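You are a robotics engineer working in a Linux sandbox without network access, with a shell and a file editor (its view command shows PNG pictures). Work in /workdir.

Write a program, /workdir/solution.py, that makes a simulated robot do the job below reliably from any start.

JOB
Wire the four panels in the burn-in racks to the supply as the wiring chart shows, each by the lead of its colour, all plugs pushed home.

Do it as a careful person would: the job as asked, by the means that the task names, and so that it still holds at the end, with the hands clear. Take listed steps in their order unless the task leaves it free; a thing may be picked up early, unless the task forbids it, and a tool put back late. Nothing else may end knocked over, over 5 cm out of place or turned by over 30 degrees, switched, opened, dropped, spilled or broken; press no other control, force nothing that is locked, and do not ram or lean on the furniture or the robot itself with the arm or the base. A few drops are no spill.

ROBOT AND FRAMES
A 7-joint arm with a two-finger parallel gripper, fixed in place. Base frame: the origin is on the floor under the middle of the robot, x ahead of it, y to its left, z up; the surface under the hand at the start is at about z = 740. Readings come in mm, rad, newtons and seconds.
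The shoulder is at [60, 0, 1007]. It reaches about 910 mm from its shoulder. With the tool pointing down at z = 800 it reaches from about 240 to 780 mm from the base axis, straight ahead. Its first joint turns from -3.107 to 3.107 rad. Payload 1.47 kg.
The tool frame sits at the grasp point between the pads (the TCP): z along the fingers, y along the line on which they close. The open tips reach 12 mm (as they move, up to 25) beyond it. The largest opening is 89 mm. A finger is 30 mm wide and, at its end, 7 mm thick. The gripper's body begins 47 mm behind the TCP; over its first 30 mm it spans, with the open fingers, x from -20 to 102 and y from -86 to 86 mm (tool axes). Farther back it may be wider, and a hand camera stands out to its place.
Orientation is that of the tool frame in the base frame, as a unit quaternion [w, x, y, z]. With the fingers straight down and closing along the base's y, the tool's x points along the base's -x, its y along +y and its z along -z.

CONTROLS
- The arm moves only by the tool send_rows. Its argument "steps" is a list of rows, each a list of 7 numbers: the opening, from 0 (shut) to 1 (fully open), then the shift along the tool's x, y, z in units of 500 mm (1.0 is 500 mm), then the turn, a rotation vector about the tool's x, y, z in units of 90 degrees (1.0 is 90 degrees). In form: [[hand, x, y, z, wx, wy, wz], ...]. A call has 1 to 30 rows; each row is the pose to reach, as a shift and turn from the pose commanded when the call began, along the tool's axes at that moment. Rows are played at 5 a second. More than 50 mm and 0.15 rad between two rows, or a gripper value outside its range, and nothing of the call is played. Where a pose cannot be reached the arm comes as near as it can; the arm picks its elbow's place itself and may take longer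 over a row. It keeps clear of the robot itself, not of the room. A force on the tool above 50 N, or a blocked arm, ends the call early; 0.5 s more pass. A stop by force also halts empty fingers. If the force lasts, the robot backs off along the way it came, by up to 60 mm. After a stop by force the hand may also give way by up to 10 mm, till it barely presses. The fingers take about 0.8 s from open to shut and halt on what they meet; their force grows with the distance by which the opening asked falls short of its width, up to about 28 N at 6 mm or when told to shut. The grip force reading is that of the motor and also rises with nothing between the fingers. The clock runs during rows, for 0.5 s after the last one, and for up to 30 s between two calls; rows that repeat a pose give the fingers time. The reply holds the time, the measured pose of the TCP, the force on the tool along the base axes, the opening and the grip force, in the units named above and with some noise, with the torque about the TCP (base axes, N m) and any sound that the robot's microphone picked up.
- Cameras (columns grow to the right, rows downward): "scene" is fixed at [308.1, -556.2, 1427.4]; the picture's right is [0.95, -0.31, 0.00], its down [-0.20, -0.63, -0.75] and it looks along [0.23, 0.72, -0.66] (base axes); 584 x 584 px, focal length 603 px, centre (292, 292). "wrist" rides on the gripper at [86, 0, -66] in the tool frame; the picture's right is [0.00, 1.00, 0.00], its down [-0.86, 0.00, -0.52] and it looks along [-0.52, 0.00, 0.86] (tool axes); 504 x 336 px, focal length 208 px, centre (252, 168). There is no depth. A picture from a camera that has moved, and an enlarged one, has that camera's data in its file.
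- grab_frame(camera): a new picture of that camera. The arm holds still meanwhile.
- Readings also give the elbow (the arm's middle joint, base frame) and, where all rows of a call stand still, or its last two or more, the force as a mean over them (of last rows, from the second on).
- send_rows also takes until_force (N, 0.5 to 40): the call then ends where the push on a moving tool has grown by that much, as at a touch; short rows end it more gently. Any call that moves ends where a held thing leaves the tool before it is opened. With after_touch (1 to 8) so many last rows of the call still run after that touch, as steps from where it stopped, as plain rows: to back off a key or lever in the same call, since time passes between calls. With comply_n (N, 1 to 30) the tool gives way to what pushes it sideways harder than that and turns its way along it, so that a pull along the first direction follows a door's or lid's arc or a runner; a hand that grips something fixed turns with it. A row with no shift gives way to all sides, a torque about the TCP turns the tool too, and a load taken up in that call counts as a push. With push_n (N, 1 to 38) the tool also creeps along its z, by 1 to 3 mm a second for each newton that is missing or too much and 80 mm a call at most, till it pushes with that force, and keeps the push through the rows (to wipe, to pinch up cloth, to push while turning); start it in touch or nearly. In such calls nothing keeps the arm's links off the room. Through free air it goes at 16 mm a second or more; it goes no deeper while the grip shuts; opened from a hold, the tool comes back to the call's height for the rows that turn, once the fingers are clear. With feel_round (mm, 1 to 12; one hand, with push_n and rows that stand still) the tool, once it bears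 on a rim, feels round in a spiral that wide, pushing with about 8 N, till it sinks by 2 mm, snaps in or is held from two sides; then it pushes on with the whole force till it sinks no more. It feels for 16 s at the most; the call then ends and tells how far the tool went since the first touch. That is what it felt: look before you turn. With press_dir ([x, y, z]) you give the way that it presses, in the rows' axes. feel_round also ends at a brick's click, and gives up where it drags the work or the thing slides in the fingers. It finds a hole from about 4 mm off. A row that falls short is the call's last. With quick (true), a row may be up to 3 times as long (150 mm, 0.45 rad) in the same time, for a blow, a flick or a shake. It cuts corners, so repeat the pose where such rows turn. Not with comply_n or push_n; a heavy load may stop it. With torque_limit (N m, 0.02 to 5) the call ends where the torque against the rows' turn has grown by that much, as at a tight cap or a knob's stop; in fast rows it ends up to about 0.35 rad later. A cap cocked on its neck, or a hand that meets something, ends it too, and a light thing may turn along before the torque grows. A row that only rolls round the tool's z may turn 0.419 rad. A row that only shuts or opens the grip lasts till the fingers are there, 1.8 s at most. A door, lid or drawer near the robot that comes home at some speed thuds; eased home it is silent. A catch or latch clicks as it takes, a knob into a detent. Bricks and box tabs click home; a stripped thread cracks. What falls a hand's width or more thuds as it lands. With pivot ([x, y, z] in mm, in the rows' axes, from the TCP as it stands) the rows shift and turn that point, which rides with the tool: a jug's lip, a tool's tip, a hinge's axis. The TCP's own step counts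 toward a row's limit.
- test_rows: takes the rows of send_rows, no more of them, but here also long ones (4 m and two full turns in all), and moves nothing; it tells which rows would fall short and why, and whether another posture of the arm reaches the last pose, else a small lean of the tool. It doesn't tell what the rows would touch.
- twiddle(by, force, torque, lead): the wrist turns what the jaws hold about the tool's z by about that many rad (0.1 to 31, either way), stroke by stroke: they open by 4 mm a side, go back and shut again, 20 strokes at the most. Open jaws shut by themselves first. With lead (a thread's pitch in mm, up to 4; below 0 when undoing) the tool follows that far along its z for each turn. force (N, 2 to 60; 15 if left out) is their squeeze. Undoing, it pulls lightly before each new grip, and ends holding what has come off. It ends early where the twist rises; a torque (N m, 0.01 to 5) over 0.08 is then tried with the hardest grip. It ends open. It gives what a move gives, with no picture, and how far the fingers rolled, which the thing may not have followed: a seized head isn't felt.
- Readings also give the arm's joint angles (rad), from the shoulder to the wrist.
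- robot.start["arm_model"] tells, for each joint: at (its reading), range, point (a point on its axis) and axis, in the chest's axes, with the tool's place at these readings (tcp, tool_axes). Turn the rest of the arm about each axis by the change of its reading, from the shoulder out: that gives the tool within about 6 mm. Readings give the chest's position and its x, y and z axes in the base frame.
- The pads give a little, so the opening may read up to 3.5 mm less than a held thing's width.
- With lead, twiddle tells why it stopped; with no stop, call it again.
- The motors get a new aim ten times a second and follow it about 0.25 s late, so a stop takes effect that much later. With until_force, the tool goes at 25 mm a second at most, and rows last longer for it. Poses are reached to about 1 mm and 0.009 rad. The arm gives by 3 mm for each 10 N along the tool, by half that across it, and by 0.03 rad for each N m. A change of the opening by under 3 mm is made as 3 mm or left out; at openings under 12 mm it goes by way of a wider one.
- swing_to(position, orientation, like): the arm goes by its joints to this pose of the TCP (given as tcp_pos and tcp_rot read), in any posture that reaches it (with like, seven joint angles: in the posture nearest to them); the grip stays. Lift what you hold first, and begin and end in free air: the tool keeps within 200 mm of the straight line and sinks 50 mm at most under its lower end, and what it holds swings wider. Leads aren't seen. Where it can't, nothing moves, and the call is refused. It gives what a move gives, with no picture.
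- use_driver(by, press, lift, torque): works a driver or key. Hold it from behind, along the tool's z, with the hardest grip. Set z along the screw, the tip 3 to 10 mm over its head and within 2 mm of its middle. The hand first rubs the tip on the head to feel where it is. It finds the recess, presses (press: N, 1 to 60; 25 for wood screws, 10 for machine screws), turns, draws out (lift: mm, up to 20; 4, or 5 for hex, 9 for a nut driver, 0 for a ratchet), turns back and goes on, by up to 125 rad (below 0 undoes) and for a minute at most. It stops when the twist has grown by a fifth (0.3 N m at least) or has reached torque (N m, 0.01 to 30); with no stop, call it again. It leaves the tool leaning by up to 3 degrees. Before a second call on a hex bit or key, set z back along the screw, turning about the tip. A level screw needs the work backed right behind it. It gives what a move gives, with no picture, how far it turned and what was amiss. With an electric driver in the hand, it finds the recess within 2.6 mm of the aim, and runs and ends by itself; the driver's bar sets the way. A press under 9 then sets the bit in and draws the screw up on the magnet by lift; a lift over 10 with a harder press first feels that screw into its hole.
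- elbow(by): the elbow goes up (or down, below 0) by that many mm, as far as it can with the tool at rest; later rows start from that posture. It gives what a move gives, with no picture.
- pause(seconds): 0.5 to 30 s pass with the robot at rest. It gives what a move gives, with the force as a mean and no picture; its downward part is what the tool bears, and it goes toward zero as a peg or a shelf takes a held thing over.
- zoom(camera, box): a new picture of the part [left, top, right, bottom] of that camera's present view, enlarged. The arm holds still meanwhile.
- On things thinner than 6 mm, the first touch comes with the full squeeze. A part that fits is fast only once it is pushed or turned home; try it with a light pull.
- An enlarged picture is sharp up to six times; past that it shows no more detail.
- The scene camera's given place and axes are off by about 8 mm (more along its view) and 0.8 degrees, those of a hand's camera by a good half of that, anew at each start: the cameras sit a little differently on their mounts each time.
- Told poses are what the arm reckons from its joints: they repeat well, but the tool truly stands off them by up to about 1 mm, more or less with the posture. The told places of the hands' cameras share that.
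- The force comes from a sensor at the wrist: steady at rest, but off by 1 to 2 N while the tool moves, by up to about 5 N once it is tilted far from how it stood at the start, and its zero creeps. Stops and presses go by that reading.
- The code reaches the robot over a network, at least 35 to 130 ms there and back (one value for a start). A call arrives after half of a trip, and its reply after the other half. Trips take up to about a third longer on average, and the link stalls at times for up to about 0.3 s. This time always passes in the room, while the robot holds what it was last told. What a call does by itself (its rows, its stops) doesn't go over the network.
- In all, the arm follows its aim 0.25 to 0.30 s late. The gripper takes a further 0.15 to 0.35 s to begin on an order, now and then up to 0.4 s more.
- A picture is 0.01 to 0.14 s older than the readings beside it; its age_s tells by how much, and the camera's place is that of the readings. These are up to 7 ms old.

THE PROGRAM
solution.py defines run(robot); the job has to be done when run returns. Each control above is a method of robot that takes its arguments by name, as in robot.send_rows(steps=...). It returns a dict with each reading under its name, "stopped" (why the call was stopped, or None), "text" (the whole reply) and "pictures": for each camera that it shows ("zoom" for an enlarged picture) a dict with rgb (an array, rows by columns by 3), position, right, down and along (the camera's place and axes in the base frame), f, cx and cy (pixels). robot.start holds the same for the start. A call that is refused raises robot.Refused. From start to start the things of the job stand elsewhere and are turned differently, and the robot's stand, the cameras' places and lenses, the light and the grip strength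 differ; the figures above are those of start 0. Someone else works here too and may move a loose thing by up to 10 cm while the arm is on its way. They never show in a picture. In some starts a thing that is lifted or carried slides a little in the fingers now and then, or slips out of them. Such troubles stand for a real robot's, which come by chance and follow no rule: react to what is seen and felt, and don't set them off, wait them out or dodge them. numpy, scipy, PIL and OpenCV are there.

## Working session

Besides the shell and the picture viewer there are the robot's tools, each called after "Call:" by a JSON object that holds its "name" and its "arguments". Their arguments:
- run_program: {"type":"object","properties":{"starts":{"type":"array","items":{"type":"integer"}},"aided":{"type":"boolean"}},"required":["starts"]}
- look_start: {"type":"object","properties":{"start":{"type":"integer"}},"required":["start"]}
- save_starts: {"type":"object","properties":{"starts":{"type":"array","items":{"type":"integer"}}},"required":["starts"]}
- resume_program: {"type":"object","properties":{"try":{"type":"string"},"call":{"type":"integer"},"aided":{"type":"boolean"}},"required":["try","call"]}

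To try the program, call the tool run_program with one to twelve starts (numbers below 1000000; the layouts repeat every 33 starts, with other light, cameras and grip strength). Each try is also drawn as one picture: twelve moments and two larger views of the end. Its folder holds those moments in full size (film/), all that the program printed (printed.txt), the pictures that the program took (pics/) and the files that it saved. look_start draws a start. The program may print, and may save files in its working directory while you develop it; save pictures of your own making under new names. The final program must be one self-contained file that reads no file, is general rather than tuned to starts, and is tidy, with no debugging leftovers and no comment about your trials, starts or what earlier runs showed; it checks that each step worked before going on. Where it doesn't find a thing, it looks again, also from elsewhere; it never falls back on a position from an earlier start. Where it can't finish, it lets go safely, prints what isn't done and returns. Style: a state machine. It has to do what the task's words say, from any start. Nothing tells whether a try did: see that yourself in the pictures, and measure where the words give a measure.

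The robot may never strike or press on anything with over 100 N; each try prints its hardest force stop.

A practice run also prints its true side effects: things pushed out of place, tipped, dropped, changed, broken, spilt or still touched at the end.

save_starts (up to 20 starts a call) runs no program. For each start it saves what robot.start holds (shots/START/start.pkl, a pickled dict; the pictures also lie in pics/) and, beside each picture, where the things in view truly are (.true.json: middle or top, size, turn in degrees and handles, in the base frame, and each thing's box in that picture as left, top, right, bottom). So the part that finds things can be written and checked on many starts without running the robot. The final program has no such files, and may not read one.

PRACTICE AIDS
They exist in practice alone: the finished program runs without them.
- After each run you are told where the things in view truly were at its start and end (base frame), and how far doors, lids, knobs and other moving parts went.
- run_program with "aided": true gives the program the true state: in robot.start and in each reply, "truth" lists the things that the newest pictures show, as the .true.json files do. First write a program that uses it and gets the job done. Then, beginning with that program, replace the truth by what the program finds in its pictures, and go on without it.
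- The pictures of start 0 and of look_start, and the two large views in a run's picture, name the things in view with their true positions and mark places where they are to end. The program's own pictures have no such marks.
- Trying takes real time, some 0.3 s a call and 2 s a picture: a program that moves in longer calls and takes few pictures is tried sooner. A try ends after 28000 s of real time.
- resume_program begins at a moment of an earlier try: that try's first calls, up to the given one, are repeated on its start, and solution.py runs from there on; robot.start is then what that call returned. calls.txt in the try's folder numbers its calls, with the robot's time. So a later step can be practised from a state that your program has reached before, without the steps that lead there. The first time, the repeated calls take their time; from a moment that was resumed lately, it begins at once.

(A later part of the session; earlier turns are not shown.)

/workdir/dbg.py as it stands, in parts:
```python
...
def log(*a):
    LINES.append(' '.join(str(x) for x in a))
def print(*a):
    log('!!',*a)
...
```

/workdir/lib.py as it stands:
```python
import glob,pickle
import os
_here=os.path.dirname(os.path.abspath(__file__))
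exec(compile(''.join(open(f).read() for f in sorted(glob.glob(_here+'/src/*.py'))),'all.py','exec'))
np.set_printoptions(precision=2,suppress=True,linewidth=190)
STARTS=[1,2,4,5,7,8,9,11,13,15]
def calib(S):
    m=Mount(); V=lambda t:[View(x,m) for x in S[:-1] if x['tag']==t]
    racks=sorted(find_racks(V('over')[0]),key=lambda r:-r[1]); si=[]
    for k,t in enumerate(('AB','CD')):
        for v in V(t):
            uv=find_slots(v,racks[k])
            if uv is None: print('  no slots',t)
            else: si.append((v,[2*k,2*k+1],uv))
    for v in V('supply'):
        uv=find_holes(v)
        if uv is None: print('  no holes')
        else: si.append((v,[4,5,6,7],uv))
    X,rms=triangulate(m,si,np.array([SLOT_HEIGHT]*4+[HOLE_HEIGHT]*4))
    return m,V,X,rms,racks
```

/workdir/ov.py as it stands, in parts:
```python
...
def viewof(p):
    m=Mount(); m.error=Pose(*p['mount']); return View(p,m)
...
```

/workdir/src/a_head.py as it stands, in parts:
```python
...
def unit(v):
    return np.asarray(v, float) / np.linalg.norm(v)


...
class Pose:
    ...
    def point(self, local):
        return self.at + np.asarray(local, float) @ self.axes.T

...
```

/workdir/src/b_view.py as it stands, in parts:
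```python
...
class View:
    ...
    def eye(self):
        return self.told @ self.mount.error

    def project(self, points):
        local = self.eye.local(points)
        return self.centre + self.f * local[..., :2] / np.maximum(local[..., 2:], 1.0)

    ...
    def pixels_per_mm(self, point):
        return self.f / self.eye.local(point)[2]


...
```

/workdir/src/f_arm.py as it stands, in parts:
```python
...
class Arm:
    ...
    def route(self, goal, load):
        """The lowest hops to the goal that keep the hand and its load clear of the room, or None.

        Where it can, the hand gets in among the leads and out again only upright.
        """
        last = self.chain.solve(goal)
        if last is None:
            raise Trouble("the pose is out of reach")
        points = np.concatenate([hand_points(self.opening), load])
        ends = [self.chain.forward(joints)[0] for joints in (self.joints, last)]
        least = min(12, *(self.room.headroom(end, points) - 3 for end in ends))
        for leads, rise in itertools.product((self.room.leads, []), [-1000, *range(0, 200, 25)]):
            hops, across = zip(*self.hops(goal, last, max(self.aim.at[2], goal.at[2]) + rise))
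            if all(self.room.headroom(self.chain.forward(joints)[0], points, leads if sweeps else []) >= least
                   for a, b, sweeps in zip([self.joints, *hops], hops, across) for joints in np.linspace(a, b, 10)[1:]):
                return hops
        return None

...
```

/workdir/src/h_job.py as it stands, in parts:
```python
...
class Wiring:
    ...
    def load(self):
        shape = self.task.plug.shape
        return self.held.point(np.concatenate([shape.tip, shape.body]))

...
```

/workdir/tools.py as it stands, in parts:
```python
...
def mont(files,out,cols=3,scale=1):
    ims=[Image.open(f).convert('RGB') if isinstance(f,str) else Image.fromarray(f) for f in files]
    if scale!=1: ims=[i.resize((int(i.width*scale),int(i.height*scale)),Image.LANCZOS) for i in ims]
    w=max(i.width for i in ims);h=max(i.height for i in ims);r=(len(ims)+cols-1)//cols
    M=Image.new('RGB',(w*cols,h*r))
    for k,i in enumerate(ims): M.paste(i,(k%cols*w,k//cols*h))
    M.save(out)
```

```bash
cd /workdir && cat ov.py | head -60; cat src/d_plug.py
```

```text
"""ov.py RUN START n1 n2 ... : crops of the pictures of these calls with the best fit"""
import sys
from lib import *
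from tools import mont
def loadlog(run,start): return pickle.load(open(glob.glob(f'runs/{int(run):03d}_start{start}')[0]+'/log.pkl','rb'))
def viewof(p):
    m=Mount(); m.error=Pose(*p['mount']); return View(p,m)
def shape_of(kind,w): return ROUND if kind=='round' else FLAT if w==15 else FLAT_ON_EDGE
def crop(p,fits,size=372,mm=34,raw=False):
    v=viewof(p); im=np.clip(v.rgb*min(2.5,225/np.percentile(v.rgb,99.5)),0,255).astype(np.uint8)
    if not fits or raw:
        im=cv2.resize(im,(size,size*2//3),interpolation=cv2.INTER_AREA); cv2.putText(im,str(p['n']),(4,16),0,0.5,(0,255,255)); return im
    f=max(fits,key=lambda f:f[6]); sh=shape_of(f[0],f[1]); P=Pose(f[4],f[5]); P0=Pose(f[2],f[3])
    c=v.project(P.at); k=size/(2*mm*v.pixels_per_mm(P.at))
    im=cv2.warpAffine(im,np.array([[k,0,size/2-k*c[0]],[0,k,size/2-k*c[1]]]),(size,size),flags=cv2.INTER_CUBIC)
    for Q,col in ((P0,(0,255,255)),(P,(255,0,255))):
        for q in v.project(Q.point(sh.outline(v,Q)[0])): cv2.circle(im,tuple(int(round(a)) for a in (q-c)*k+size/2),1,col,-1)
    cv2.putText(im,'%d %s%d %.2f %.2f'%(p['n'],f[0],f[1],f[6],f[7]),(4,16),0,0.5,(0,255,255)); return im
if __name__=='__main__':
    L=loadlog(sys.argv[1],sys.argv[2]); ims=[]
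    for a in sys.argv[3:]:
        n=int(a.rstrip('r')); i=max(k for k,p in enumerate(L) if p['n']<=n); p=L[i]
        fits=p.get('fits') or (L[i+1].get('fits') if p['tag']=='locate' and i+1<len(L) and L[i+1]['tag']=='locate' else None)
        ims.append(crop(p,fits,raw=a.endswith('r')))
    mont(ims,'v/a.png',min(4,len(ims)))
# ---------------------------------------------------------------- plugs
# A plug's frame sits in the middle of its body: x toward the tip, y across its width.

def ring(radius, corners=8):
    angles = (np.arange(corners) + 0.5) * 2 * np.pi / corners
    return radius * np.stack([np.cos(angles), np.sin(angles)], axis=1)


def rounded_box(half_width, half_height, corner):
    return np.concatenate([grid([-half_width, half_width], [corner - half_height, half_height - corner]),
                           grid([corner - half_width, half_width - corner], [-half_height, half_height])])


def solid_between(*sections):
    """Corner points of a solid through these sections, each (x, outline in y and z)."""
    return np.array([[x, y, z] for x, outline in sections for y, z in outline])


def outline_of(view, pose, corners, hidden_by=None):
    """Points along a part's outline in the picture: in the plug's frame, and their outward ways."""
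    uv = view.project(pose.point(corners))
    hull = cv2.convexHull(uv.astype(np.float32), returnPoints=False).ravel()
    points, ways = [], []
    for a, b in zip(hull, np.roll(hull, -1)):
        count = int(round(np.linalg.norm(uv[b] - uv[a]) / view.pixels_per_mm(pose.at) / 1.5))
        for share in (np.arange(count) + 0.5) / max(count, 1):
            points.append(corners[a] + share * (corners[b] - corners[a]))
            ways.append(unit((uv[b] - uv[a])[::-1] * [1, -1]))
    points, ways = np.reshape(points, (-1, 3)), np.reshape(ways, (-1, 2))
    if hidden_by is not None and len(points):
        cover = cv2.convexHull(view.project(pose.point(hidden_by)).astype(np.float32))
        margin = 0.5 * view.pixels_per_mm(pose.at)
        free = [cv2.pointPolygonTest(cover, (float(u), float(v)), True) < -margin
                for u, v in view.project(pose.point(points))]
        points, ways = points[free], ways[free]
    return points, ways


@dataclass(eq=False)
class Shape:
    kind: str
    width: float
    half_height: float
    tip_length: float
    body: np.ndarray
    tip: np.ndarray

    @property
    def opening(self):
        """How wide the fingers come down round the plug."""
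        return self.width + 12

    def outline(self, view, pose):
        """The outline's points and outward ways, and how many of them, the first, belong to the body."""
        parts = [outline_of(view, pose, self.body), outline_of(view, pose, self.tip, self.body),
                 outline_of(view, pose, SLEEVE, self.body)]
        return *(np.concatenate(column) for column in zip(*parts)), len(parts[0][0])


def flat_shape(half_width, half_height, blade):
    end, side = rounded_box(half_width - 0.6, half_height - 0.6, 0.4), rounded_box(half_width, half_height, 0.9)
    return Shape("flat", 2 * half_width, half_height, 7.0,
                 solid_between((-12.9, end), (-12.3, side), (12.3, side), (12.9, end)),
                 solid_between((HALF_LENGTH, rounded_box(*blade, 0.2)), (19.8, rounded_box(*blade, 0.2))))


AXIS_HEIGHT, HALF_LENGTH, LEAD_THICKNESS = 6.0, 13.0, 4.0
SLEEVE = solid_between((-HALF_LENGTH, ring(4.0)), (-22, ring(2.9)))
FLAT = flat_shape(7.5, 6.0, (5.1, 2.0))
FLAT_ON_EDGE = flat_shape(6.0, 7.5, (2.0, 5.1))
ROUND = Shape("round", 12.0, 6.0, 10.0,
              solid_between((-HALF_LENGTH, ring(6.0)), (HALF_LENGTH, ring(6.0))),
              solid_between((HALF_LENGTH, ring(2.6)), (21, ring(2.6)), (22.6, ring(1.5))))


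class PlugFinder:
    """Finds and measures the lead of one colour, and its plugs, in one picture."""

    def __init__(self, view, colour):
        self.view, self.colour = view, colour
        self.rgb = rgb = cv2.GaussianBlur(view.rgb, (0, 0), 0.7)
        value = rgb.max(axis=2)
        plain = (value - rgb.min(axis=2) < 0.25 * value) & (value > 0.45 * np.percentile(value, 75))
        self.grey = float(np.median(value[plain])) if plain.any() else 100.0
        self.own = tone(rgb, colour, self.grey)
        self.dark = tone(rgb, "black", self.grey)
        self.root = np.sqrt(rgb / self.grey).astype(np.float32)

    def others(self):
        """How much each pixel is of the colour of another lead."""
        return np.max([tone(self.rgb, colour, self.grey) for colour in COLOURS if colour != self.colour], axis=0)

    def thin(self):
        """How much each pixel is of the colour, in something no thicker than a lead."""
        size = int(9 * self.view.f / (self.view.eye.at[2] - TABLE))
        return self.own * ~grown(cv2.erode(self.own, np.ones((size, size))) > 0.4, size * 0.7 + 1)

    def cluttered(self, points):
        """Whether another lead is seen at each point."""
        return (sample(self.others, self.view.project(points)) > 0.5) & self.view.sees(points)

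    def probe(self, image, places, axes, local):
        """The image's values at these local points, for each place and each of the axes."""
        return sample(image, self.view.project(places[:, None, None] + np.einsum("aij,pj->api", axes, local)))

    def like_plug(self, places, axes):
        """How much the picture looks like a plug at each place, with each of these axes."""
        body = self.probe(self.own, places, axes, grid(np.linspace(-9, 9, 5), [-3.5, 0, 3.5], [3.5])).mean(axis=-1)
        sleeve = self.probe(self.dark, places, axes, grid([-16, -18.5], [0], [1])).mean(axis=-1)
        neck = self.probe(self.dark, places, axes, grid([-18], [-8, 8], [0])).min(axis=-1)
        flanks = self.probe(self.own, places, axes, grid([-8, 0, 8], [-12, 12], [0])).mean(axis=-1)
        lead = self.probe(self.own, places, axes, grid([-26], [-4, -2, 0, 2, 4], [0])).max(axis=-1)
        return body ** 2 * sleeve * (1 - 0.5 * neck) * (1 - 0.5 * flanks) * (0.6 + 0.4 * lead)

    def patches(self, room, height, thinnest, thickest):
        """Places at that height over the open bench that lie this deep (mm) within the colour."""
        depth = cv2.distanceTransform((self.own > 0.4).astype(np.uint8), cv2.DIST_L2, 3)
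        pixels = np.argwhere(depth > 0)[:, ::-1]
        places = self.view.on_level(pixels, TABLE + height)
        thickness = depth[pixels[:, 1], pixels[:, 0]] * self.view.eye.local(places)[:, 2] / self.view.f
        places = thinned(places[(thickness > thinnest) & (thickness < thickest)], 1.5)
        return places[room.open_bench(places, self.view.eye.at)]

    def plugs(self, room):
        """Rough poses of the plugs on the bench, the likeliest first."""
        places = self.patches(room, AXIS_HEIGHT + 3.5, 3, 14) - 3.5 * UP
        if not len(places):
            return []
        axes = np.array([turn(UP, yaw) for yaw in range(0, 360, 8)])
        scores = np.concatenate([self.like_plug(places[k:k + 200], axes) for k in range(0, len(places), 200)])
        found = []
        while scores.max() > 0.25 and len(found) < 4:
            k, a = np.unravel_index(scores.argmax(), scores.shape)
            found.append(Pose(places[k], axes[a]))
            scores[np.linalg.norm(places - places[k], axis=1) < 20] = 0
        return found

    def coloured(self, pose):
        """How much of the top of a plug's body has the right colour."""
        top = pose.point(grid(np.arange(-10, 11, 2), [-2, 0, 2], [5]))
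        return float(sample(self.own, self.view.project(top)).mean())

    def shows(self, pose):
        """Whether a plug's colour is seen where it would be, in light or in shade; of a white one, its sleeve too."""
        own = tone(self.rgb, self.colour, 0.5 * self.grey)
        body = sample(own, self.view.project(pose.point(grid(np.arange(-10, 5, 2), [-2, 0, 2], [0]))))
        sleeve = sample(self.dark, self.view.project(pose.point(grid(np.arange(-19, -13), np.arange(-3, 4), [0]))))
        return body.mean() > 0.5 and (self.colour != "white" or sleeve.mean() > 0.15)

    def contrast(self, outline, places, axes, gap):
        """How well an outline lies on the picture's edges and round the colour, for many poses."""
        points, ways, inner = outline
        scale = self.view.pixels_per_mm(places[0])
        uv = self.view.project(places[:, None] + points @ axes.transpose(0, 2, 1))
        step = ways * max(gap * scale, 1.0)
        edges = np.linalg.norm(sample(self.root, uv - step) - sample(self.root, uv + step), axis=-1)
        filled = sample(self.own, uv[:, :inner] - ways[:inner] * 1.5 * scale).mean(axis=1)
        return (edges / (edges + 0.3)).mean(axis=1), filled


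@dataclass
class Sighting:
    shape: Shape
    pose: Pose
    contrast: float
    coloured: float

    @property
    def sure(self):
        return self.contrast > 0.27 and self.coloured > 0.4


def fit_plug(finders, shape, pose, spread):
    """Move the pose till the plug's outline lies on the pictures' edges.

    spread: how far it may be off, along and about its own axes.
    """
    chance = np.random.default_rng(0)
    spread = np.array(spread, float) + 1e-3
    moved, scatter, best = np.zeros(6), np.eye(6), pose
    for gap in (1.8, 1.5, 1.2, 1.0, 0.8, 0.6, 0.5, 0.4, 0.3, 0.3, 0.3, 0.3):
        tries = moved + chance.normal(size=(400, 6)) @ scatter.T
        tries[0] = moved
        places = pose.point(tries[:, :3] * spread[:3])
        axes = pose.axes @ Rotation.from_rotvec(np.radians(tries[:, 3:] * spread[3:])).as_matrix()
        contrast, filled = np.mean([finder.contrast(shape.outline(finder.view, best), places, axes, gap)
                                    for finder in finders], axis=0)
        elite = tries[np.argsort(-(contrast + 0.15 * filled - 0.002 * (tries ** 2).sum(axis=1)))[:24]]
        scatter = np.linalg.cholesky((elite - moved).T @ (elite - moved) / len(elite) + 1e-6 * np.eye(6))
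        moved = elite.mean(axis=0)
        best = pose @ Pose(moved[:3] * spread[:3], Rotation.from_rotvec(np.radians(moved[3:] * spread[3:])).as_matrix())
    return Sighting(shape, best, float(contrast[0]), max(finder.coloured(best) for finder in finders))


def on_its_nose(pose, pitch):
    """The pose of a lying plug once its lead holds its tail up by that angle."""
    return (pose @ Pose(np.zeros(3), turn([0, 1, 0], pitch))).shifted(HALF_LENGTH * np.sin(np.radians(pitch)) * UP)


def fit_in_space(finders, plug):
    """Measure a plug from several places: it may lie flat on the bench, or be propped up by a lead."""
    shape = plug.shape
    flat = fit_plug(finders, shape, plug.pose, [0.8, 0.8, 1.5, 0, 0, 2])
    propped = max((fit_plug(finders, shape, on_its_nose(plug.pose, pitch), [1.2, 0.8, 1.5, 5, 4, 2])
                   for pitch in (0, 12, 24)), key=lambda sighting: sighting.contrast)
    if propped.contrast < flat.contrast + 0.025:
        return flat if flat.pose.at[2] > plug.pose.at[2] + 1.2 else replace(flat, pose=plug.pose)
    sunk = max(TABLE - propped.pose.point(shape.body)[:, 2].min(), 0)
    return replace(propped, pose=propped.pose.shifted(sunk * UP))


def identify(finders, pose, kinds):
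    """The best fitting shape of these kinds for a plug that lies about there."""
    fits = [fit_plug(finders[:1], shape, pose.shifted((shape.half_height - AXIS_HEIGHT) * UP), [3, 2.5, 0, 0, 0, 8])
            for shape in (ROUND, FLAT, FLAT_ON_EDGE) if shape.kind in kinds]
    if len(finders) > 1:
        fits = [fit_in_space(finders, plug) for plug in fits]
    return max(fits, key=lambda sighting: sighting.contrast)


# ---------------------------------------------------------------- leads

def lead_points(finders, room, bare):
    """Points on a lead, clear of the fixtures, that pictures from several places agree on; bare: without its plugs."""
    (view, mask), *others = [(finder.view, finder.thin if bare else finder.own) for finder in finders]
    pixels = np.argwhere(mask > 0.6)[:20000, ::-1]
    if not len(pixels):
        return np.zeros((0, 3))
    places = np.array([view.on_level(pixels, TABLE + height) for height in range(-4, 120, 2)])
    agree = np.min([sample(mask, view.project(places)) * view.sees(places) for view, mask in others], axis=0)
    best = ndimage.gaussian_filter1d(agree, 1.5, axis=0).argmax(axis=0), np.arange(len(pixels))
    places = thinned(places[best][agree[best] > 0.5], 2)
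    return places[room.distance(places) > 3]


def agreed(sightings):
    """Places on a lead, 10 mm apart, that two or more pictures show, and that belong to a longer piece of it."""
    cells = np.concatenate([np.zeros((0, 3)), *(np.unique(np.round(places / 10), axis=0) for places in sightings)])
    cells, counts = np.unique(cells, axis=0, return_counts=True)
    places = 10 * cells[counts > 1]
    pieces = connected_components(np.linalg.norm(places[:, None] - places, axis=2) < 25)[1]
    return places[np.bincount(pieces)[pieces] > 7]


def along_lead(start, places, lead):
    """How far each place is from the start, by short steps over the points of the lead; gaps count for much more."""
    nodes = np.concatenate([places, thinned(lead, 8)])
    first, steps = np.linalg.norm(nodes - start, axis=1), np.linalg.norm(nodes[:, None] - nodes, axis=2) + 0.01
    return first.min() + dijkstra(np.where(steps < 25, steps, 15 * steps), indices=first.argmin())[:len(places)]


def find_pinches(own, others):
    """Poses along a lead where it runs straight, each with whether the fingers would take another lead with it."""
    everything, found = np.concatenate([own, others]), []
    for point in thinned(own, 8):
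        near = own[np.linalg.norm(own - point, axis=1) < 20]
        middle = near.mean(axis=0)
        pose = Pose(middle, turn(UP, yaw_of(np.linalg.svd(near - middle, full_matrices=False)[2][0])))
        along, across, above = pose.local(everything).T
        between = (np.abs(along) < 20) & (np.abs(across) < 15) & (above > -16)
        if np.ptp(pose.local(near)[:, 0]) > 27 and (between & (np.abs(across) > 6))[:len(own)].sum() < 3:
            found.append((pose, between[len(own):].sum() > 2))
    return found
```

```bash
cd /workdir && cat src/b_view.py src/c_fix.py; tail -32 runs/050_start57/log.txt | cut -c1-120
```

```text
# ---------------------------------------------------------------- pictures

CAMERA_ON_HAND = Pose(np.array([86.0, 0.0, -66.0]),
                      np.array([[0.0, -0.856, -0.517], [1.0, 0.0, 0.0], [0.0, -0.517, 0.856]]))
HUES = {"red": (2, 20), "yellow": (49, 20), "green": (152, 30), "blue": (220, 22)}


class Mount:
    """How the hand camera truly sits, relative to its told place."""

    def __init__(self):
        self.set(np.zeros(6))

    def set(self, values):
        self.error = Pose(np.array(values[:3]), Rotation.from_rotvec(np.radians(values[3:6])).as_matrix())


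class View:
    """A picture of the hand camera with its geometry."""

    def __init__(self, picture, mount):
        self.rgb = np.asarray(picture["rgb"], np.float32)
        axes = np.stack([picture[k] for k in ("right", "down", "along")], axis=1)
        self.told = Pose(np.asarray(picture["position"], float), axes)
        self.mount = mount
        self.f = float(picture["f"])
        self.centre = np.array([picture["cx"], picture["cy"]], float) - 0.5

    @property
    def eye(self):
        return self.told @ self.mount.error

    def project(self, points):
        local = self.eye.local(points)
        return self.centre + self.f * local[..., :2] / np.maximum(local[..., 2:], 1.0)

    def sees(self, points, margin=0):
        uv = self.project(points)
        return np.all((uv >= margin) & (uv < np.array(self.rgb.shape[1::-1]) - margin), axis=-1)

    def on_level(self, uv, z):
        eye, flat = self.eye, (np.asarray(uv, float) - self.centre) / self.f
        rays = np.concatenate([flat, np.ones_like(flat[..., :1])], axis=-1) @ eye.axes.T
        return eye.at + rays * (z - eye.at[2]) / np.minimum(rays[..., 2:], -1e-3)

    def pixels_per_mm(self, point):
        return self.f / self.eye.local(point)[2]


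def sample(image, uv):
    """The image's values at these pixel places."""
    rows = np.ascontiguousarray(uv, np.float32).reshape(-1, uv.shape[-2], 2)
    parts = [cv2.remap(image, rows[k:k + 30000], None, cv2.INTER_LINEAR, borderMode=cv2.BORDER_REPLICATE)
             for k in range(0, len(rows), 30000)]
    return np.concatenate(parts).reshape(uv.shape[:-1] + image.shape[2:])


def ramp(x, low, high):
    return np.clip((x - low) / (high - low), 0.0, 1.0).astype(np.float32)


def tone(rgb, name, grey=None):
    """How much each pixel is of that colour, 0 to 1; grey is the brightness of the bench."""
    hue, saturation, value = cv2.split(cv2.cvtColor(rgb + 2.0, cv2.COLOR_RGB2HSV))
    if name in HUES:
        middle, width = HUES[name]
        near = ramp(np.abs((hue - middle + 180) % 360 - 180), width + 4, width - 4)
        return near * ramp(saturation, 0.33, 0.52) * ramp(value, 14, 30)
    if name == "white":
        return ramp(value / grey, 1.15, 1.45) * ramp(saturation, 0.36, 0.26)
    return ramp(value / grey, 0.72, 0.48)


def blobs(mask, least):
    """The connected parts of a mask that have at least so many pixels."""
    labels, count = ndimage.label(mask)
    sizes = np.bincount(labels.ravel(), minlength=count + 1)
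    return [labels == k for k in range(1, count + 1) if sizes[k] >= least]


def middle_of(weights):
    return np.array(ndimage.center_of_mass(weights)[::-1])


def grown(mask, by):
    disc = cv2.getStructuringElement(cv2.MORPH_ELLIPSE, (2 * int(by) + 1,) * 2)
    return cv2.dilate(mask.astype(np.uint8), disc) > 0


# ---------------------------------------------------------------- fixtures

SLOT_HEIGHT, SLOT_PITCH, BLOCK_WIDTH = 35.5, 82.0, 17.0
HOLE_HEIGHT, HOLE_PITCH = 40.0, 48.0
GLYPHS = {
    "A": "..##.. ..##.. .####. .#..#. .####. ###### #....#",
    "B": "#####. ##..## ##..## #####. ##..## ##..## #####.",
    "C": ".####. ##..## ##.... ##.... ##.... ##..## .####.",
    "D": "####.. ##.### ##..## ##..## ##..## ##.### ####..",
    "1": ".###.. ####.. ..##.. ..##.. ..##.. ..##.. ######",
    "2": ".####. ##..## ....## ...##. .###.. ##.... ######",
    "3": ".####. ##..## ....## ..###. ....## ##..## .####.",
    "4": "...##. ..###. .####. .#.##. ##.##. ###### ...##.",
}


def find_racks(view):
    """Rough middles of the racks: pairs of red socket blocks on green boards."""
    boards = tone(view.rgb, "green") > 0.5
    blocks = [view.on_level(middle_of(blob), TABLE + SLOT_HEIGHT - 5)
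              for blob in blobs(grown(tone(view.rgb, "red") > 0.5, 1), 16)
              if (grown(blob, 6) & boards).sum() > 0.15 * blob.sum()]
    return [(a + b) / 2 for a, b in itertools.combinations(blocks, 2)
            if abs(np.linalg.norm(a - b) - SLOT_PITCH) < 12 and abs(a[0] - b[0]) < 40]


def find_slots(view, near):
    """Pixel places of a rack's two slots, the left one first, or None."""
    redness = view.rgb[..., 0] - view.rgb[..., 1:].mean(axis=2)
    red = grown(tone(view.rgb, "red") > 0.5, 2) & (redness > 0.45 * ndimage.grey_closing(redness, size=(13, 13)))
    found = []
    for blob in blobs(ndimage.binary_fill_holes(red) & ~red, 20):
        inner = grown(blob, 2)
        rim = np.median(redness[grown(inner, 1) & ~inner])
        uv = middle_of(ramp(redness / max(rim, 1.0), 0.8, 0.2) * inner)
        outline = view.on_level(np.argwhere(blob)[:, ::-1], TABLE + SLOT_HEIGHT)[:, :2]
        short, long = sorted(cv2.minAreaRect(outline.astype(np.float32))[1])
        place = view.on_level(uv, TABLE + SLOT_HEIGHT)
        if 2 < short < 9.5 and 8 < long < 16 and np.linalg.norm(place - near) < 110:
            found.append((place, uv))
    found.sort(key=lambda item: -item[0][1])
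    for a, b in itertools.combinations(found, 2):
        if abs(np.linalg.norm(a[0] - b[0]) - SLOT_PITCH) < 7:
            return np.array([a[1], b[1]])
    return None


def block_offset(view, block):
    """How far along the pose's y a slot's red block is seen from there; 0 where it is partly hidden."""
    sides = np.arange(-16, 16.1, 0.2)
    redness = view.rgb[..., 0] - view.rgb[..., 1:].max(axis=2)
    profile = sample(redness, view.project(block.point(grid([-1.5, 0, 1.5], sides, [6]).reshape(3, -1, 3)))).max(axis=0)
    red = sides[profile > 0.4 * np.percentile(profile, 75)]
    return (red[0] + red[-1]) / 2 if len(red) and abs(red[-1] - red[0] - BLOCK_WIDTH) < 1 else 0.0


def find_holes(view):
    """Pixel places of the supply's four round sockets, from left to right, or None."""
    bright = view.rgb.mean(axis=2)
    share = bright / (ndimage.grey_closing(bright, size=(45, 45)) + 1)
    found = []
    for blob in blobs(ndimage.binary_fill_holes(share < 0.65), 60):
        outline = max(cv2.findContours(blob.astype(np.uint8), cv2.RETR_EXTERNAL, cv2.CHAIN_APPROX_NONE)[0], key=len)
        if len(outline) < 12 or blob.sum() > 2500:
            continue
        wide, high = cv2.fitEllipse(outline)[1]
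        if abs(np.pi * (wide + 1) * (high + 1) / 4 / blob.sum() - 1) < 0.07:
            core = ndimage.binary_erosion(blob, iterations=2)
            uv = middle_of(np.maximum(ramp(share, 0.85, 0.45) * grown(blob, 2), core))
            found.append((view.on_level(uv, TABLE + HOLE_HEIGHT), uv))
    found.sort(key=lambda item: -item[0][1])
    for four in itertools.combinations(found[:20], 4):
        steps = np.diff([place for place, _ in four], axis=0)
        if np.abs(steps - steps.mean(axis=0)).max() < 2.5 and abs(np.linalg.norm(steps[1]) - HOLE_PITCH) < 6:
            return np.array([uv for _, uv in four])
    return None


def triangulate(mount, sightings, heights):
    """Fit the camera's mount and the sockets' places to all sightings: (view, socket numbers, pixels)."""
    places = np.zeros((len(heights), 3))
    for view, numbers, uv in sightings:
        places[numbers] = view.on_level(uv, TABLE + heights[numbers[0]])

    def misses(x):
        mount.set(x[:6])
        points = x[6:].reshape(-1, 3)
        seen = [(view.project(points[numbers]) - uv).ravel() / view.pixels_per_mm(points[numbers[0]])
                for view, numbers, uv in sightings]
        level = (points[:, 2] - TABLE - heights) / 2
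        gaps = np.linalg.norm(points[[0, 2, 4]] - points[[1, 3, 7]], axis=1)
        spacing = gaps - [SLOT_PITCH, SLOT_PITCH, 3 * HOLE_PITCH]
        return np.concatenate(seen + [x[:3] / 25, x[3:6] / 3, level, spacing])

    fit = least_squares(misses, np.r_[np.zeros(6), places.ravel()], loss="soft_l1", f_scale=0.5)
    return fit.x[6:].reshape(-1, 3), float(np.sqrt(np.mean(misses(fit.x) ** 2)))


def glyph_scores(patch, names):
    """How well the bright sign in the middle of a patch matches each of these glyphs."""
    patch = cv2.normalize(patch, None, 0, 255, cv2.NORM_MINMAX).astype(np.uint8)
    mask = cv2.threshold(patch, 0, 1, cv2.THRESH_BINARY + cv2.THRESH_OTSU)[1]
    inside = [blob for blob in blobs(mask, 0.015 * mask.size) if blob.sum() == blob[1:-1, 1:-1].sum()]
    if not inside:
        return np.zeros(len(names))
    sign = max(inside, key=np.sum)
    sign = sign[ndimage.find_objects(sign.astype(int))[0]].astype(np.float32)
    sign = cv2.resize(sign, (6, 7), interpolation=cv2.INTER_AREA).ravel()
    shapes = [[cell == "#" for cell in GLYPHS[name].replace(" ", "")] for name in names]
    return np.nan_to_num([np.corrcoef(sign, shape)[0, 1] for shape in shapes])


def label_scores(view, centre, right, up, names, dark=False):
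    """Glyph scores of a label that spans centre +- right and +- up."""
    across, down = np.meshgrid(np.linspace(-1, 1, 72), np.linspace(-1, 1, 72))
    points = centre + across[..., None] * right - down[..., None] * up
    if not view.sees(centre, 8):
        return np.zeros(len(names))
    return glyph_scores(sample(view.rgb, view.project(points)).mean(axis=2) * (-1 if dark else 1), names)


def assign(scores, names):
    """Give each of four signs its own name; None where the signs leave a doubt."""
    scores = np.asarray(scores)
    rows, columns = linear_sum_assignment(-scores)
    best = scores[rows, columns]
    return [names[k] for k in columns] if np.sort(best)[1] > 0.55 else None


def read_chart(view):
    """The chart's rows as (panel, colour, channel), or None."""
    value = view.rgb.max(axis=2)
    dark = value < 0.5 * np.percentile(value, 85)
    solid = ndimage.binary_opening(ndimage.binary_fill_holes(dark), np.ones((19, 19)))
    tiles = []
    for blob in blobs(solid, 400):
        wide, high = cv2.boundingRect(blob.astype(np.uint8))[2:]
        surround = grown(blob, 6) & ~grown(blob, 3)
        if 0.7 < wide / high < 1.7 and 0.7 * wide * high < blob.sum() < 4500 and dark[surround].mean() < 0.25:
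            slant = np.polyfit(*np.nonzero(blob), 1)[0]
            square = np.stack(np.meshgrid(*[np.linspace(-0.5, 0.5, 72)] * 2), axis=-1)
            patch = sample(np.where(blob, value, np.percentile(value[blob], 20)).astype(np.float32),
                           middle_of(blob) + square @ [[blob.sum() / high, 0], [slant * high, high]])
            if glyph_scores(patch, GLYPHS).max() > 0.55:
                tiles.append((middle_of(blob), patch))
    if len(tiles) != 8:
        return None
    tiles.sort(key=lambda tile: tile[0][0])
    left, right = (sorted(side, key=lambda tile: tile[0][1]) for side in (tiles[:4], tiles[4:]))
    panels = assign([glyph_scores(patch, "ABCD") for _, patch in left], "ABCD")
    channels = assign([glyph_scores(patch, "1234") for _, patch in right], "1234")
    bars = np.array([np.linspace(a[0], b[0], 30)[6:-6] for a, b in zip(left, right)])
    bands = bars[:, None] + grid([0], np.linspace(-0.35, 0.35, 15))[:, None] * np.linalg.norm(left[1][0] - left[0][0])
    tones = np.array([sample(tone(view.rgb, name), bands).mean(axis=2).max(axis=1) for name in COLOURS[:3]]).T
    colours = assign(np.c_[tones, 1 - tones.max(axis=1)], COLOURS)
    return list(zip(panels, colours, channels)) if panels and colours and channels else None


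      fit#644 round 12.0 0.57 1.00 [9.  0.8 0.4] [-3.1  1.6 -0.4]
   out yellow lead to channel 3 0.0 [642.0, 106.0, 780.0]
      fit#646 round 12.0 0.49 1.00 [0.1 1.3 0.4] [-3.3  1.7 -1.6]
      fit#646 round 12.0 0.49 1.00 [4.1 1.3 0.4] [-2.7  2.2 -1.6]
      fit#646 round 12.0 0.49 1.00 [8.1 1.3 0.3] [-2.6  1.8 -1.5]
   out blue lead to channel 2 0.0 [642.0, 154.0, 780.0]
      fit#648 round 12.0 0.62 1.00 [-0.3  1.2  0.1] [-4.6 -1.3  0.2]
      fit#648 round 12.0 0.62 1.00 [ 3.7  1.1 -0.1] [-2.8 -0.8  0.3]
      fit#648 round 12.0 0.62 1.00 [ 7.7  1.2 -0.1] [-3.4 -1.3  0.3]
   out white lead to channel 1 0.29035043572602715 [642.0, 202.0, 780.0]
      fit#650 round 12.0 0.53 1.00 [1.1 0.6 0.3] [-2.   0.4 -0.5]
      fit#650 round 12.0 0.53 1.00 [5.1 0.6 0.3] [-1.7  1.3 -0.3]
      fit#650 round 12.0 0.53 1.00 [9.1 0.6 0.2] [-1.6  0.8 -0.3]
   out red lead to channel 4 0.0 [642.0, 58.0, 780.0]
      fit#653 flat 15.0 0.42 1.00 [-0.  -0.2 -0.3] [ 2.7  1.5 -0.1]
      fit#653 flat 15.0 0.42 1.00 [ 3.6 -0.5 -0.1] [3.6 1.4 0.4]
      fit#653 flat 15.0 0.43 1.00 [ 7.6 -0.5 -0.1] [2.3 1.6 0.2]
   out yellow lead to panel A 0.3940623654082175 [685.0, 485.0, 789.0]
      fit#655 flat 15.0 0.47 1.00 [0.  0.1 0.3] [-2.4 -0.4  0.4]
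      fit#655 flat 15.0 0.43 1.00 [3.  0.  0.7] [ 2.1 -0.  -2.3]
      fit#655 flat 15.0 0.43 1.00 [ 6.8 -0.2  0.8] [ 0.6  0.4 -2.2]
   out white lead to panel B 0.0 [685.0, 403.0, 789.0]
      fit#658 flat 15.0 0.40 1.00 [ 0.8  0.6 -1.5] [ 0.8 -5.7  1.2]
      fit#658 flat 15.0 0.35 0.36 [ 2.  -0.3  0.2] [ 4.5  2.3 -0.7]
      fit#658 flat 15.0 0.35 0.31 [ 3.8 -0.5  0.2] [ 1.9  3.3 -3. ]
   out blue lead to panel D 0.0 [685.0, -204.0, 791.0]
      fit#664 flat 15.0 0.38 1.00 [ 1.5 -0.2  0.9] [ 0.2  0.1 -1. ]
      fit#664 flat 15.0 0.38 1.00 [ 5.1 -0.5  0.9] [ 1.1  0.4 -0.7]
      fit#664 flat 15.0 0.38 1.00 [ 8.4 -0.8  0.8] [ 1.1  0.3 -0.9]
   out red lead to panel C 0.0 [685.0, -125.0, 789.0]
#664 withdraw 
#667 finish 
```

```bash
cd /workdir && cat > t72.py <<'E'
from ov import *
import re,ast,os
# gather flat inspection pictures with truth
D=[]
for f in sorted(glob.glob('runs/0[3-5]*_start*/log.txt')):
    lines=open(f).read().split('\n'); want=[]; ns=[]
    for l in lines:
        m=re.match(r'\s+fit#(\d+) flat',l)
        if m: ns.append(int(m.group(1)))
        elif l.startswith('#'): ns=[]
        m=re.match(r'\s+out (\w+) lead to (\w+) (\w) (\S+) (\[.*\])',l)
        if m:
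            if m.group(2)=='panel' and ns:
                p=ast.literal_eval(m.group(5))
                if p[2]>785: want.append((ns[0],m.group(1),m.group(3),float(m.group(4)),p))
            ns=[]
    if not want or not os.path.exists(f[:-3]+'pkl'): continue
    try: L=pickle.load(open(f[:-3]+'pkl','rb'))
    except Exception as e: print(f,e); continue
    for n,c,pan,o,p in want:
        q=[x for x in L if x['n']==n and x.get('fits')]
        if q: D.append(dict(run=f[5:-8],n=n,colour=c,panel=pan,out=o,truth=p,pic=q[0]))
pickle.dump(D,open('flatinsp.pkl','wb'))
import collections
print(len(D),collections.Counter(d['truth'][2] for d in D),collections.Counter(d['run'][:3] for d in D))
for d in D:
    if d['truth'][2]>790: print(d['run'],d['n'],d['colour'],d['panel'],round(d['out'],1),d['truth'])
E
python3 t72.py; ls -la flatinsp.pkl; df -h . | tail -1
```

```text
503 Counter({789.0: 434, 790.0: 61, 791.0: 6, 792.0: 2}) Counter({'037': 79, '038': 72, '044': 57, '039': 54, '049': 54, '031': 48, '032': 48, '050': 38, '046': 32, '043': 21})
032_start46 500 red C 1.9 [686.0, -124.0, 791.0]
032_start68 381 red C 1.5 [686.0, -174.0, 791.0]
039_start102 410 yellow A -0.4 [682.0, 534.0, 792.0]
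039_start102 942 yellow A 0.1 [682.0, 535.0, 792.0]
043_start3 766 red C 0.4 [685.0, -74.0, 791.0]
050_start166 870 yellow A 2.5 [685.0, 433.0, 791.0]
050_start166 927 yellow A 2.5 [685.0, 433.0, 791.0]
050_start57 658 blue D 0.0 [685.0, -204.0, 791.0]
-rw-r--r-- 1 agent agent 257468080 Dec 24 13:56 flatinsp.pkl
/dev/vda        252G   17G   65G  21% /
```

```bash
cd /workdir && cat > t73.py <<'E'
from ov import *
D=pickle.load(open('flatinsp.pkl','rb'))
bad=[d for d in D if d['truth'][2]>790]; bad=[bad[k] for k in (0,1,2,4,5,7)]
good=[d for d in D if d['run']=='050_start57' and d['truth'][2]==789][-3:]+[d for d in D if d['run']=='050_start53'][:3]
ims=[]
for d in bad+good:
    p=d['pic']; v=viewof(p); f=max(p['fits'],key=lambda f:f[6]); P=Pose(f[4],f[5])
    im=np.clip(v.rgb*min(2.5,225/np.percentile(v.rgb,99.5)),0,255).astype(np.uint8)
    c=v.project(P.point([8,0,0])); size=350; k=size/(2*26*v.pixels_per_mm(P.at))
    im=cv2.warpAffine(im,np.array([[k,0,size/2-k*c[0]],[0,k,size/2-k*c[1]]]),(size,size),flags=cv2.INTER_CUBIC)
    ray=unit(P.at-v.eye.at)
    cv2.putText(im,'%s %s z%d el%.0f'%(d['run'][:3]+d['run'][9:],d['panel'],d['truth'][2],np.degrees(np.arcsin(-ray[2]))),(4,16),0,0.5,(0,255,255)); ims.append(im)
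mont(ims,'v/a.png',4)
E
python3 t73.py
```

```text
(no output)
```

View /workdir/v/a.png

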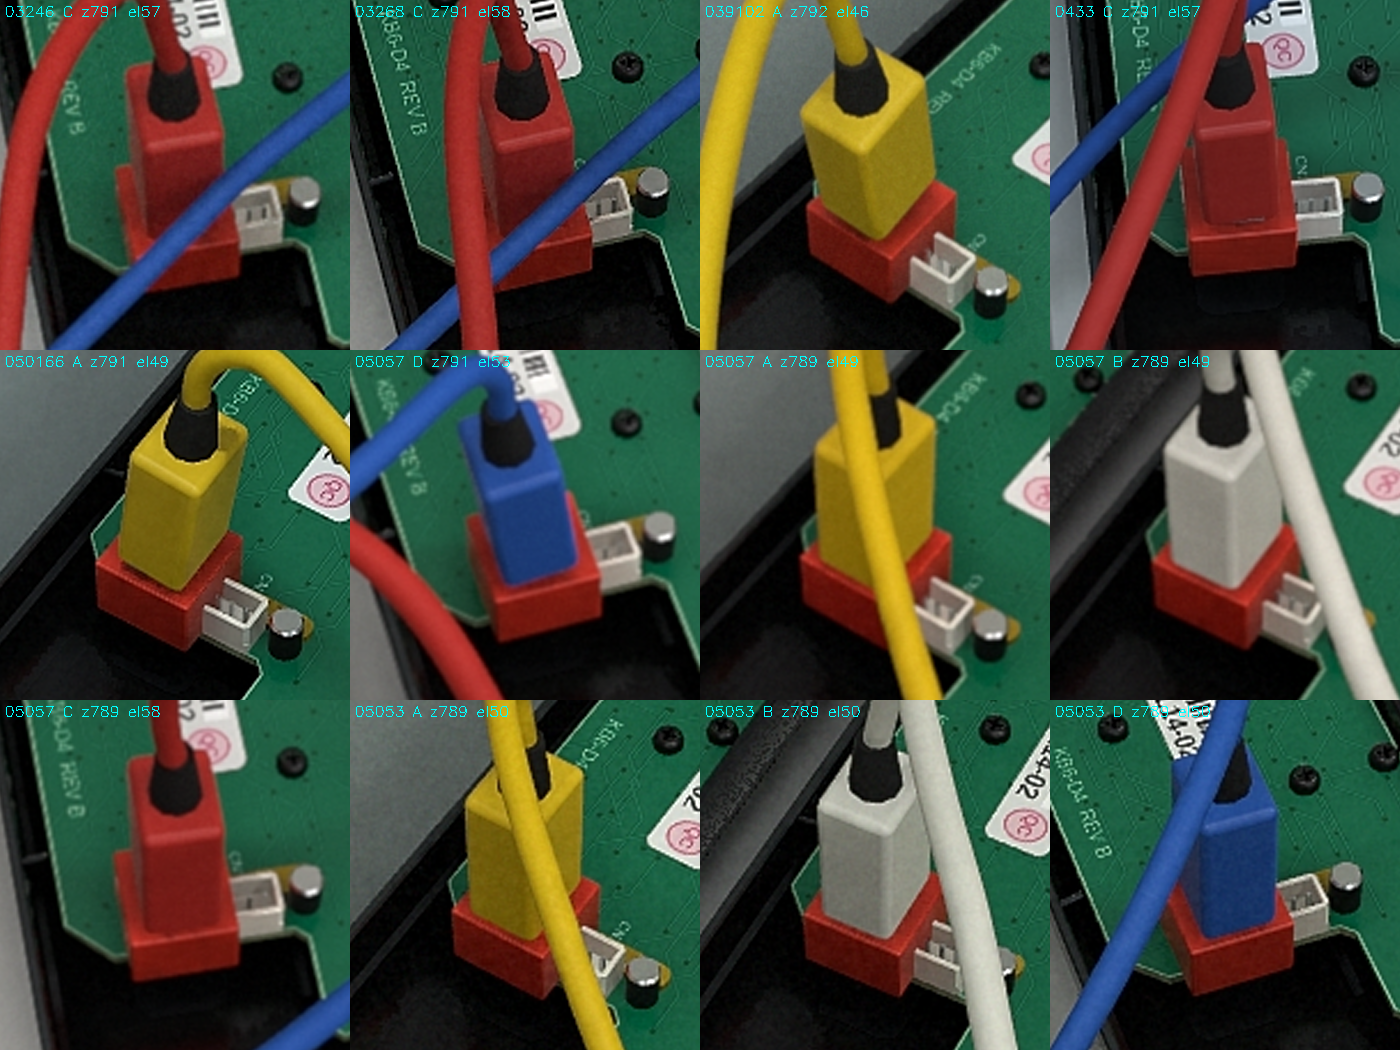

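```bash
cd /workdir && cp -r src old/src_050 && python3 - <<'E'
p='src/f_arm.py'; s=open(p).read()
old='''        Where it can, the hand gets in among the leads and out again only upright.
        """'''
new='''        Where it can, the hand gets in among the leads and out again only upright.
        With a load it never climbs on a slant, which would scoop up a lead that arches.
        """'''
assert old in s; s=s.replace(old,new)
old='''        for leads, rise in itertools.product((self.room.leads, []), [-1000, *range(0, 200, 25)]):
'''
new='''        direct = [] if len(load) else [-1000]
        for leads, rise in itertools.product((self.room.leads, []), [*direct, *range(0, 200, 25)]):
'''
assert old in s; s=s.replace(old,new)
open(p,'w').write(s)
E
./mk.sh dev; cat mk.sh; grep -n "direct = " solution.py
```

```text
#!/bin/bash
# ./mk.sh dev | final
cd /workdir
python - "$@" <<'P'
import glob,sys,re
s='\n\n\n'.join(open(f).read().strip('\n') for f in sorted(glob.glob('src/*.py')))+'\n'
if sys.argv[1]=='dev':
    body=s[s.index('class Wiring'):]
    names=sorted(set(re.findall(r'(?:return|if .* else|state =) self\.(\w+)\b(?![.(\[])',body))&set(re.findall(r'def (\w+)\(self\):',body)))
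    s+='STATES=%r\n'%names+open('dbg.py').read()
    if sys.argv[2:]: s+='\nRESUME=(%r,%s,%s)\n'%('/workdir/runs/'+sys.argv[2],sys.argv[3],sys.argv[4])
open('solution.py','w').write(s); compile(s,'solution.py','exec')
P
895:        direct = [] if len(load) else [-1000]
1174:    direct = [(plan, unrolled(pose) @ plan.grip)] if plan else []
```

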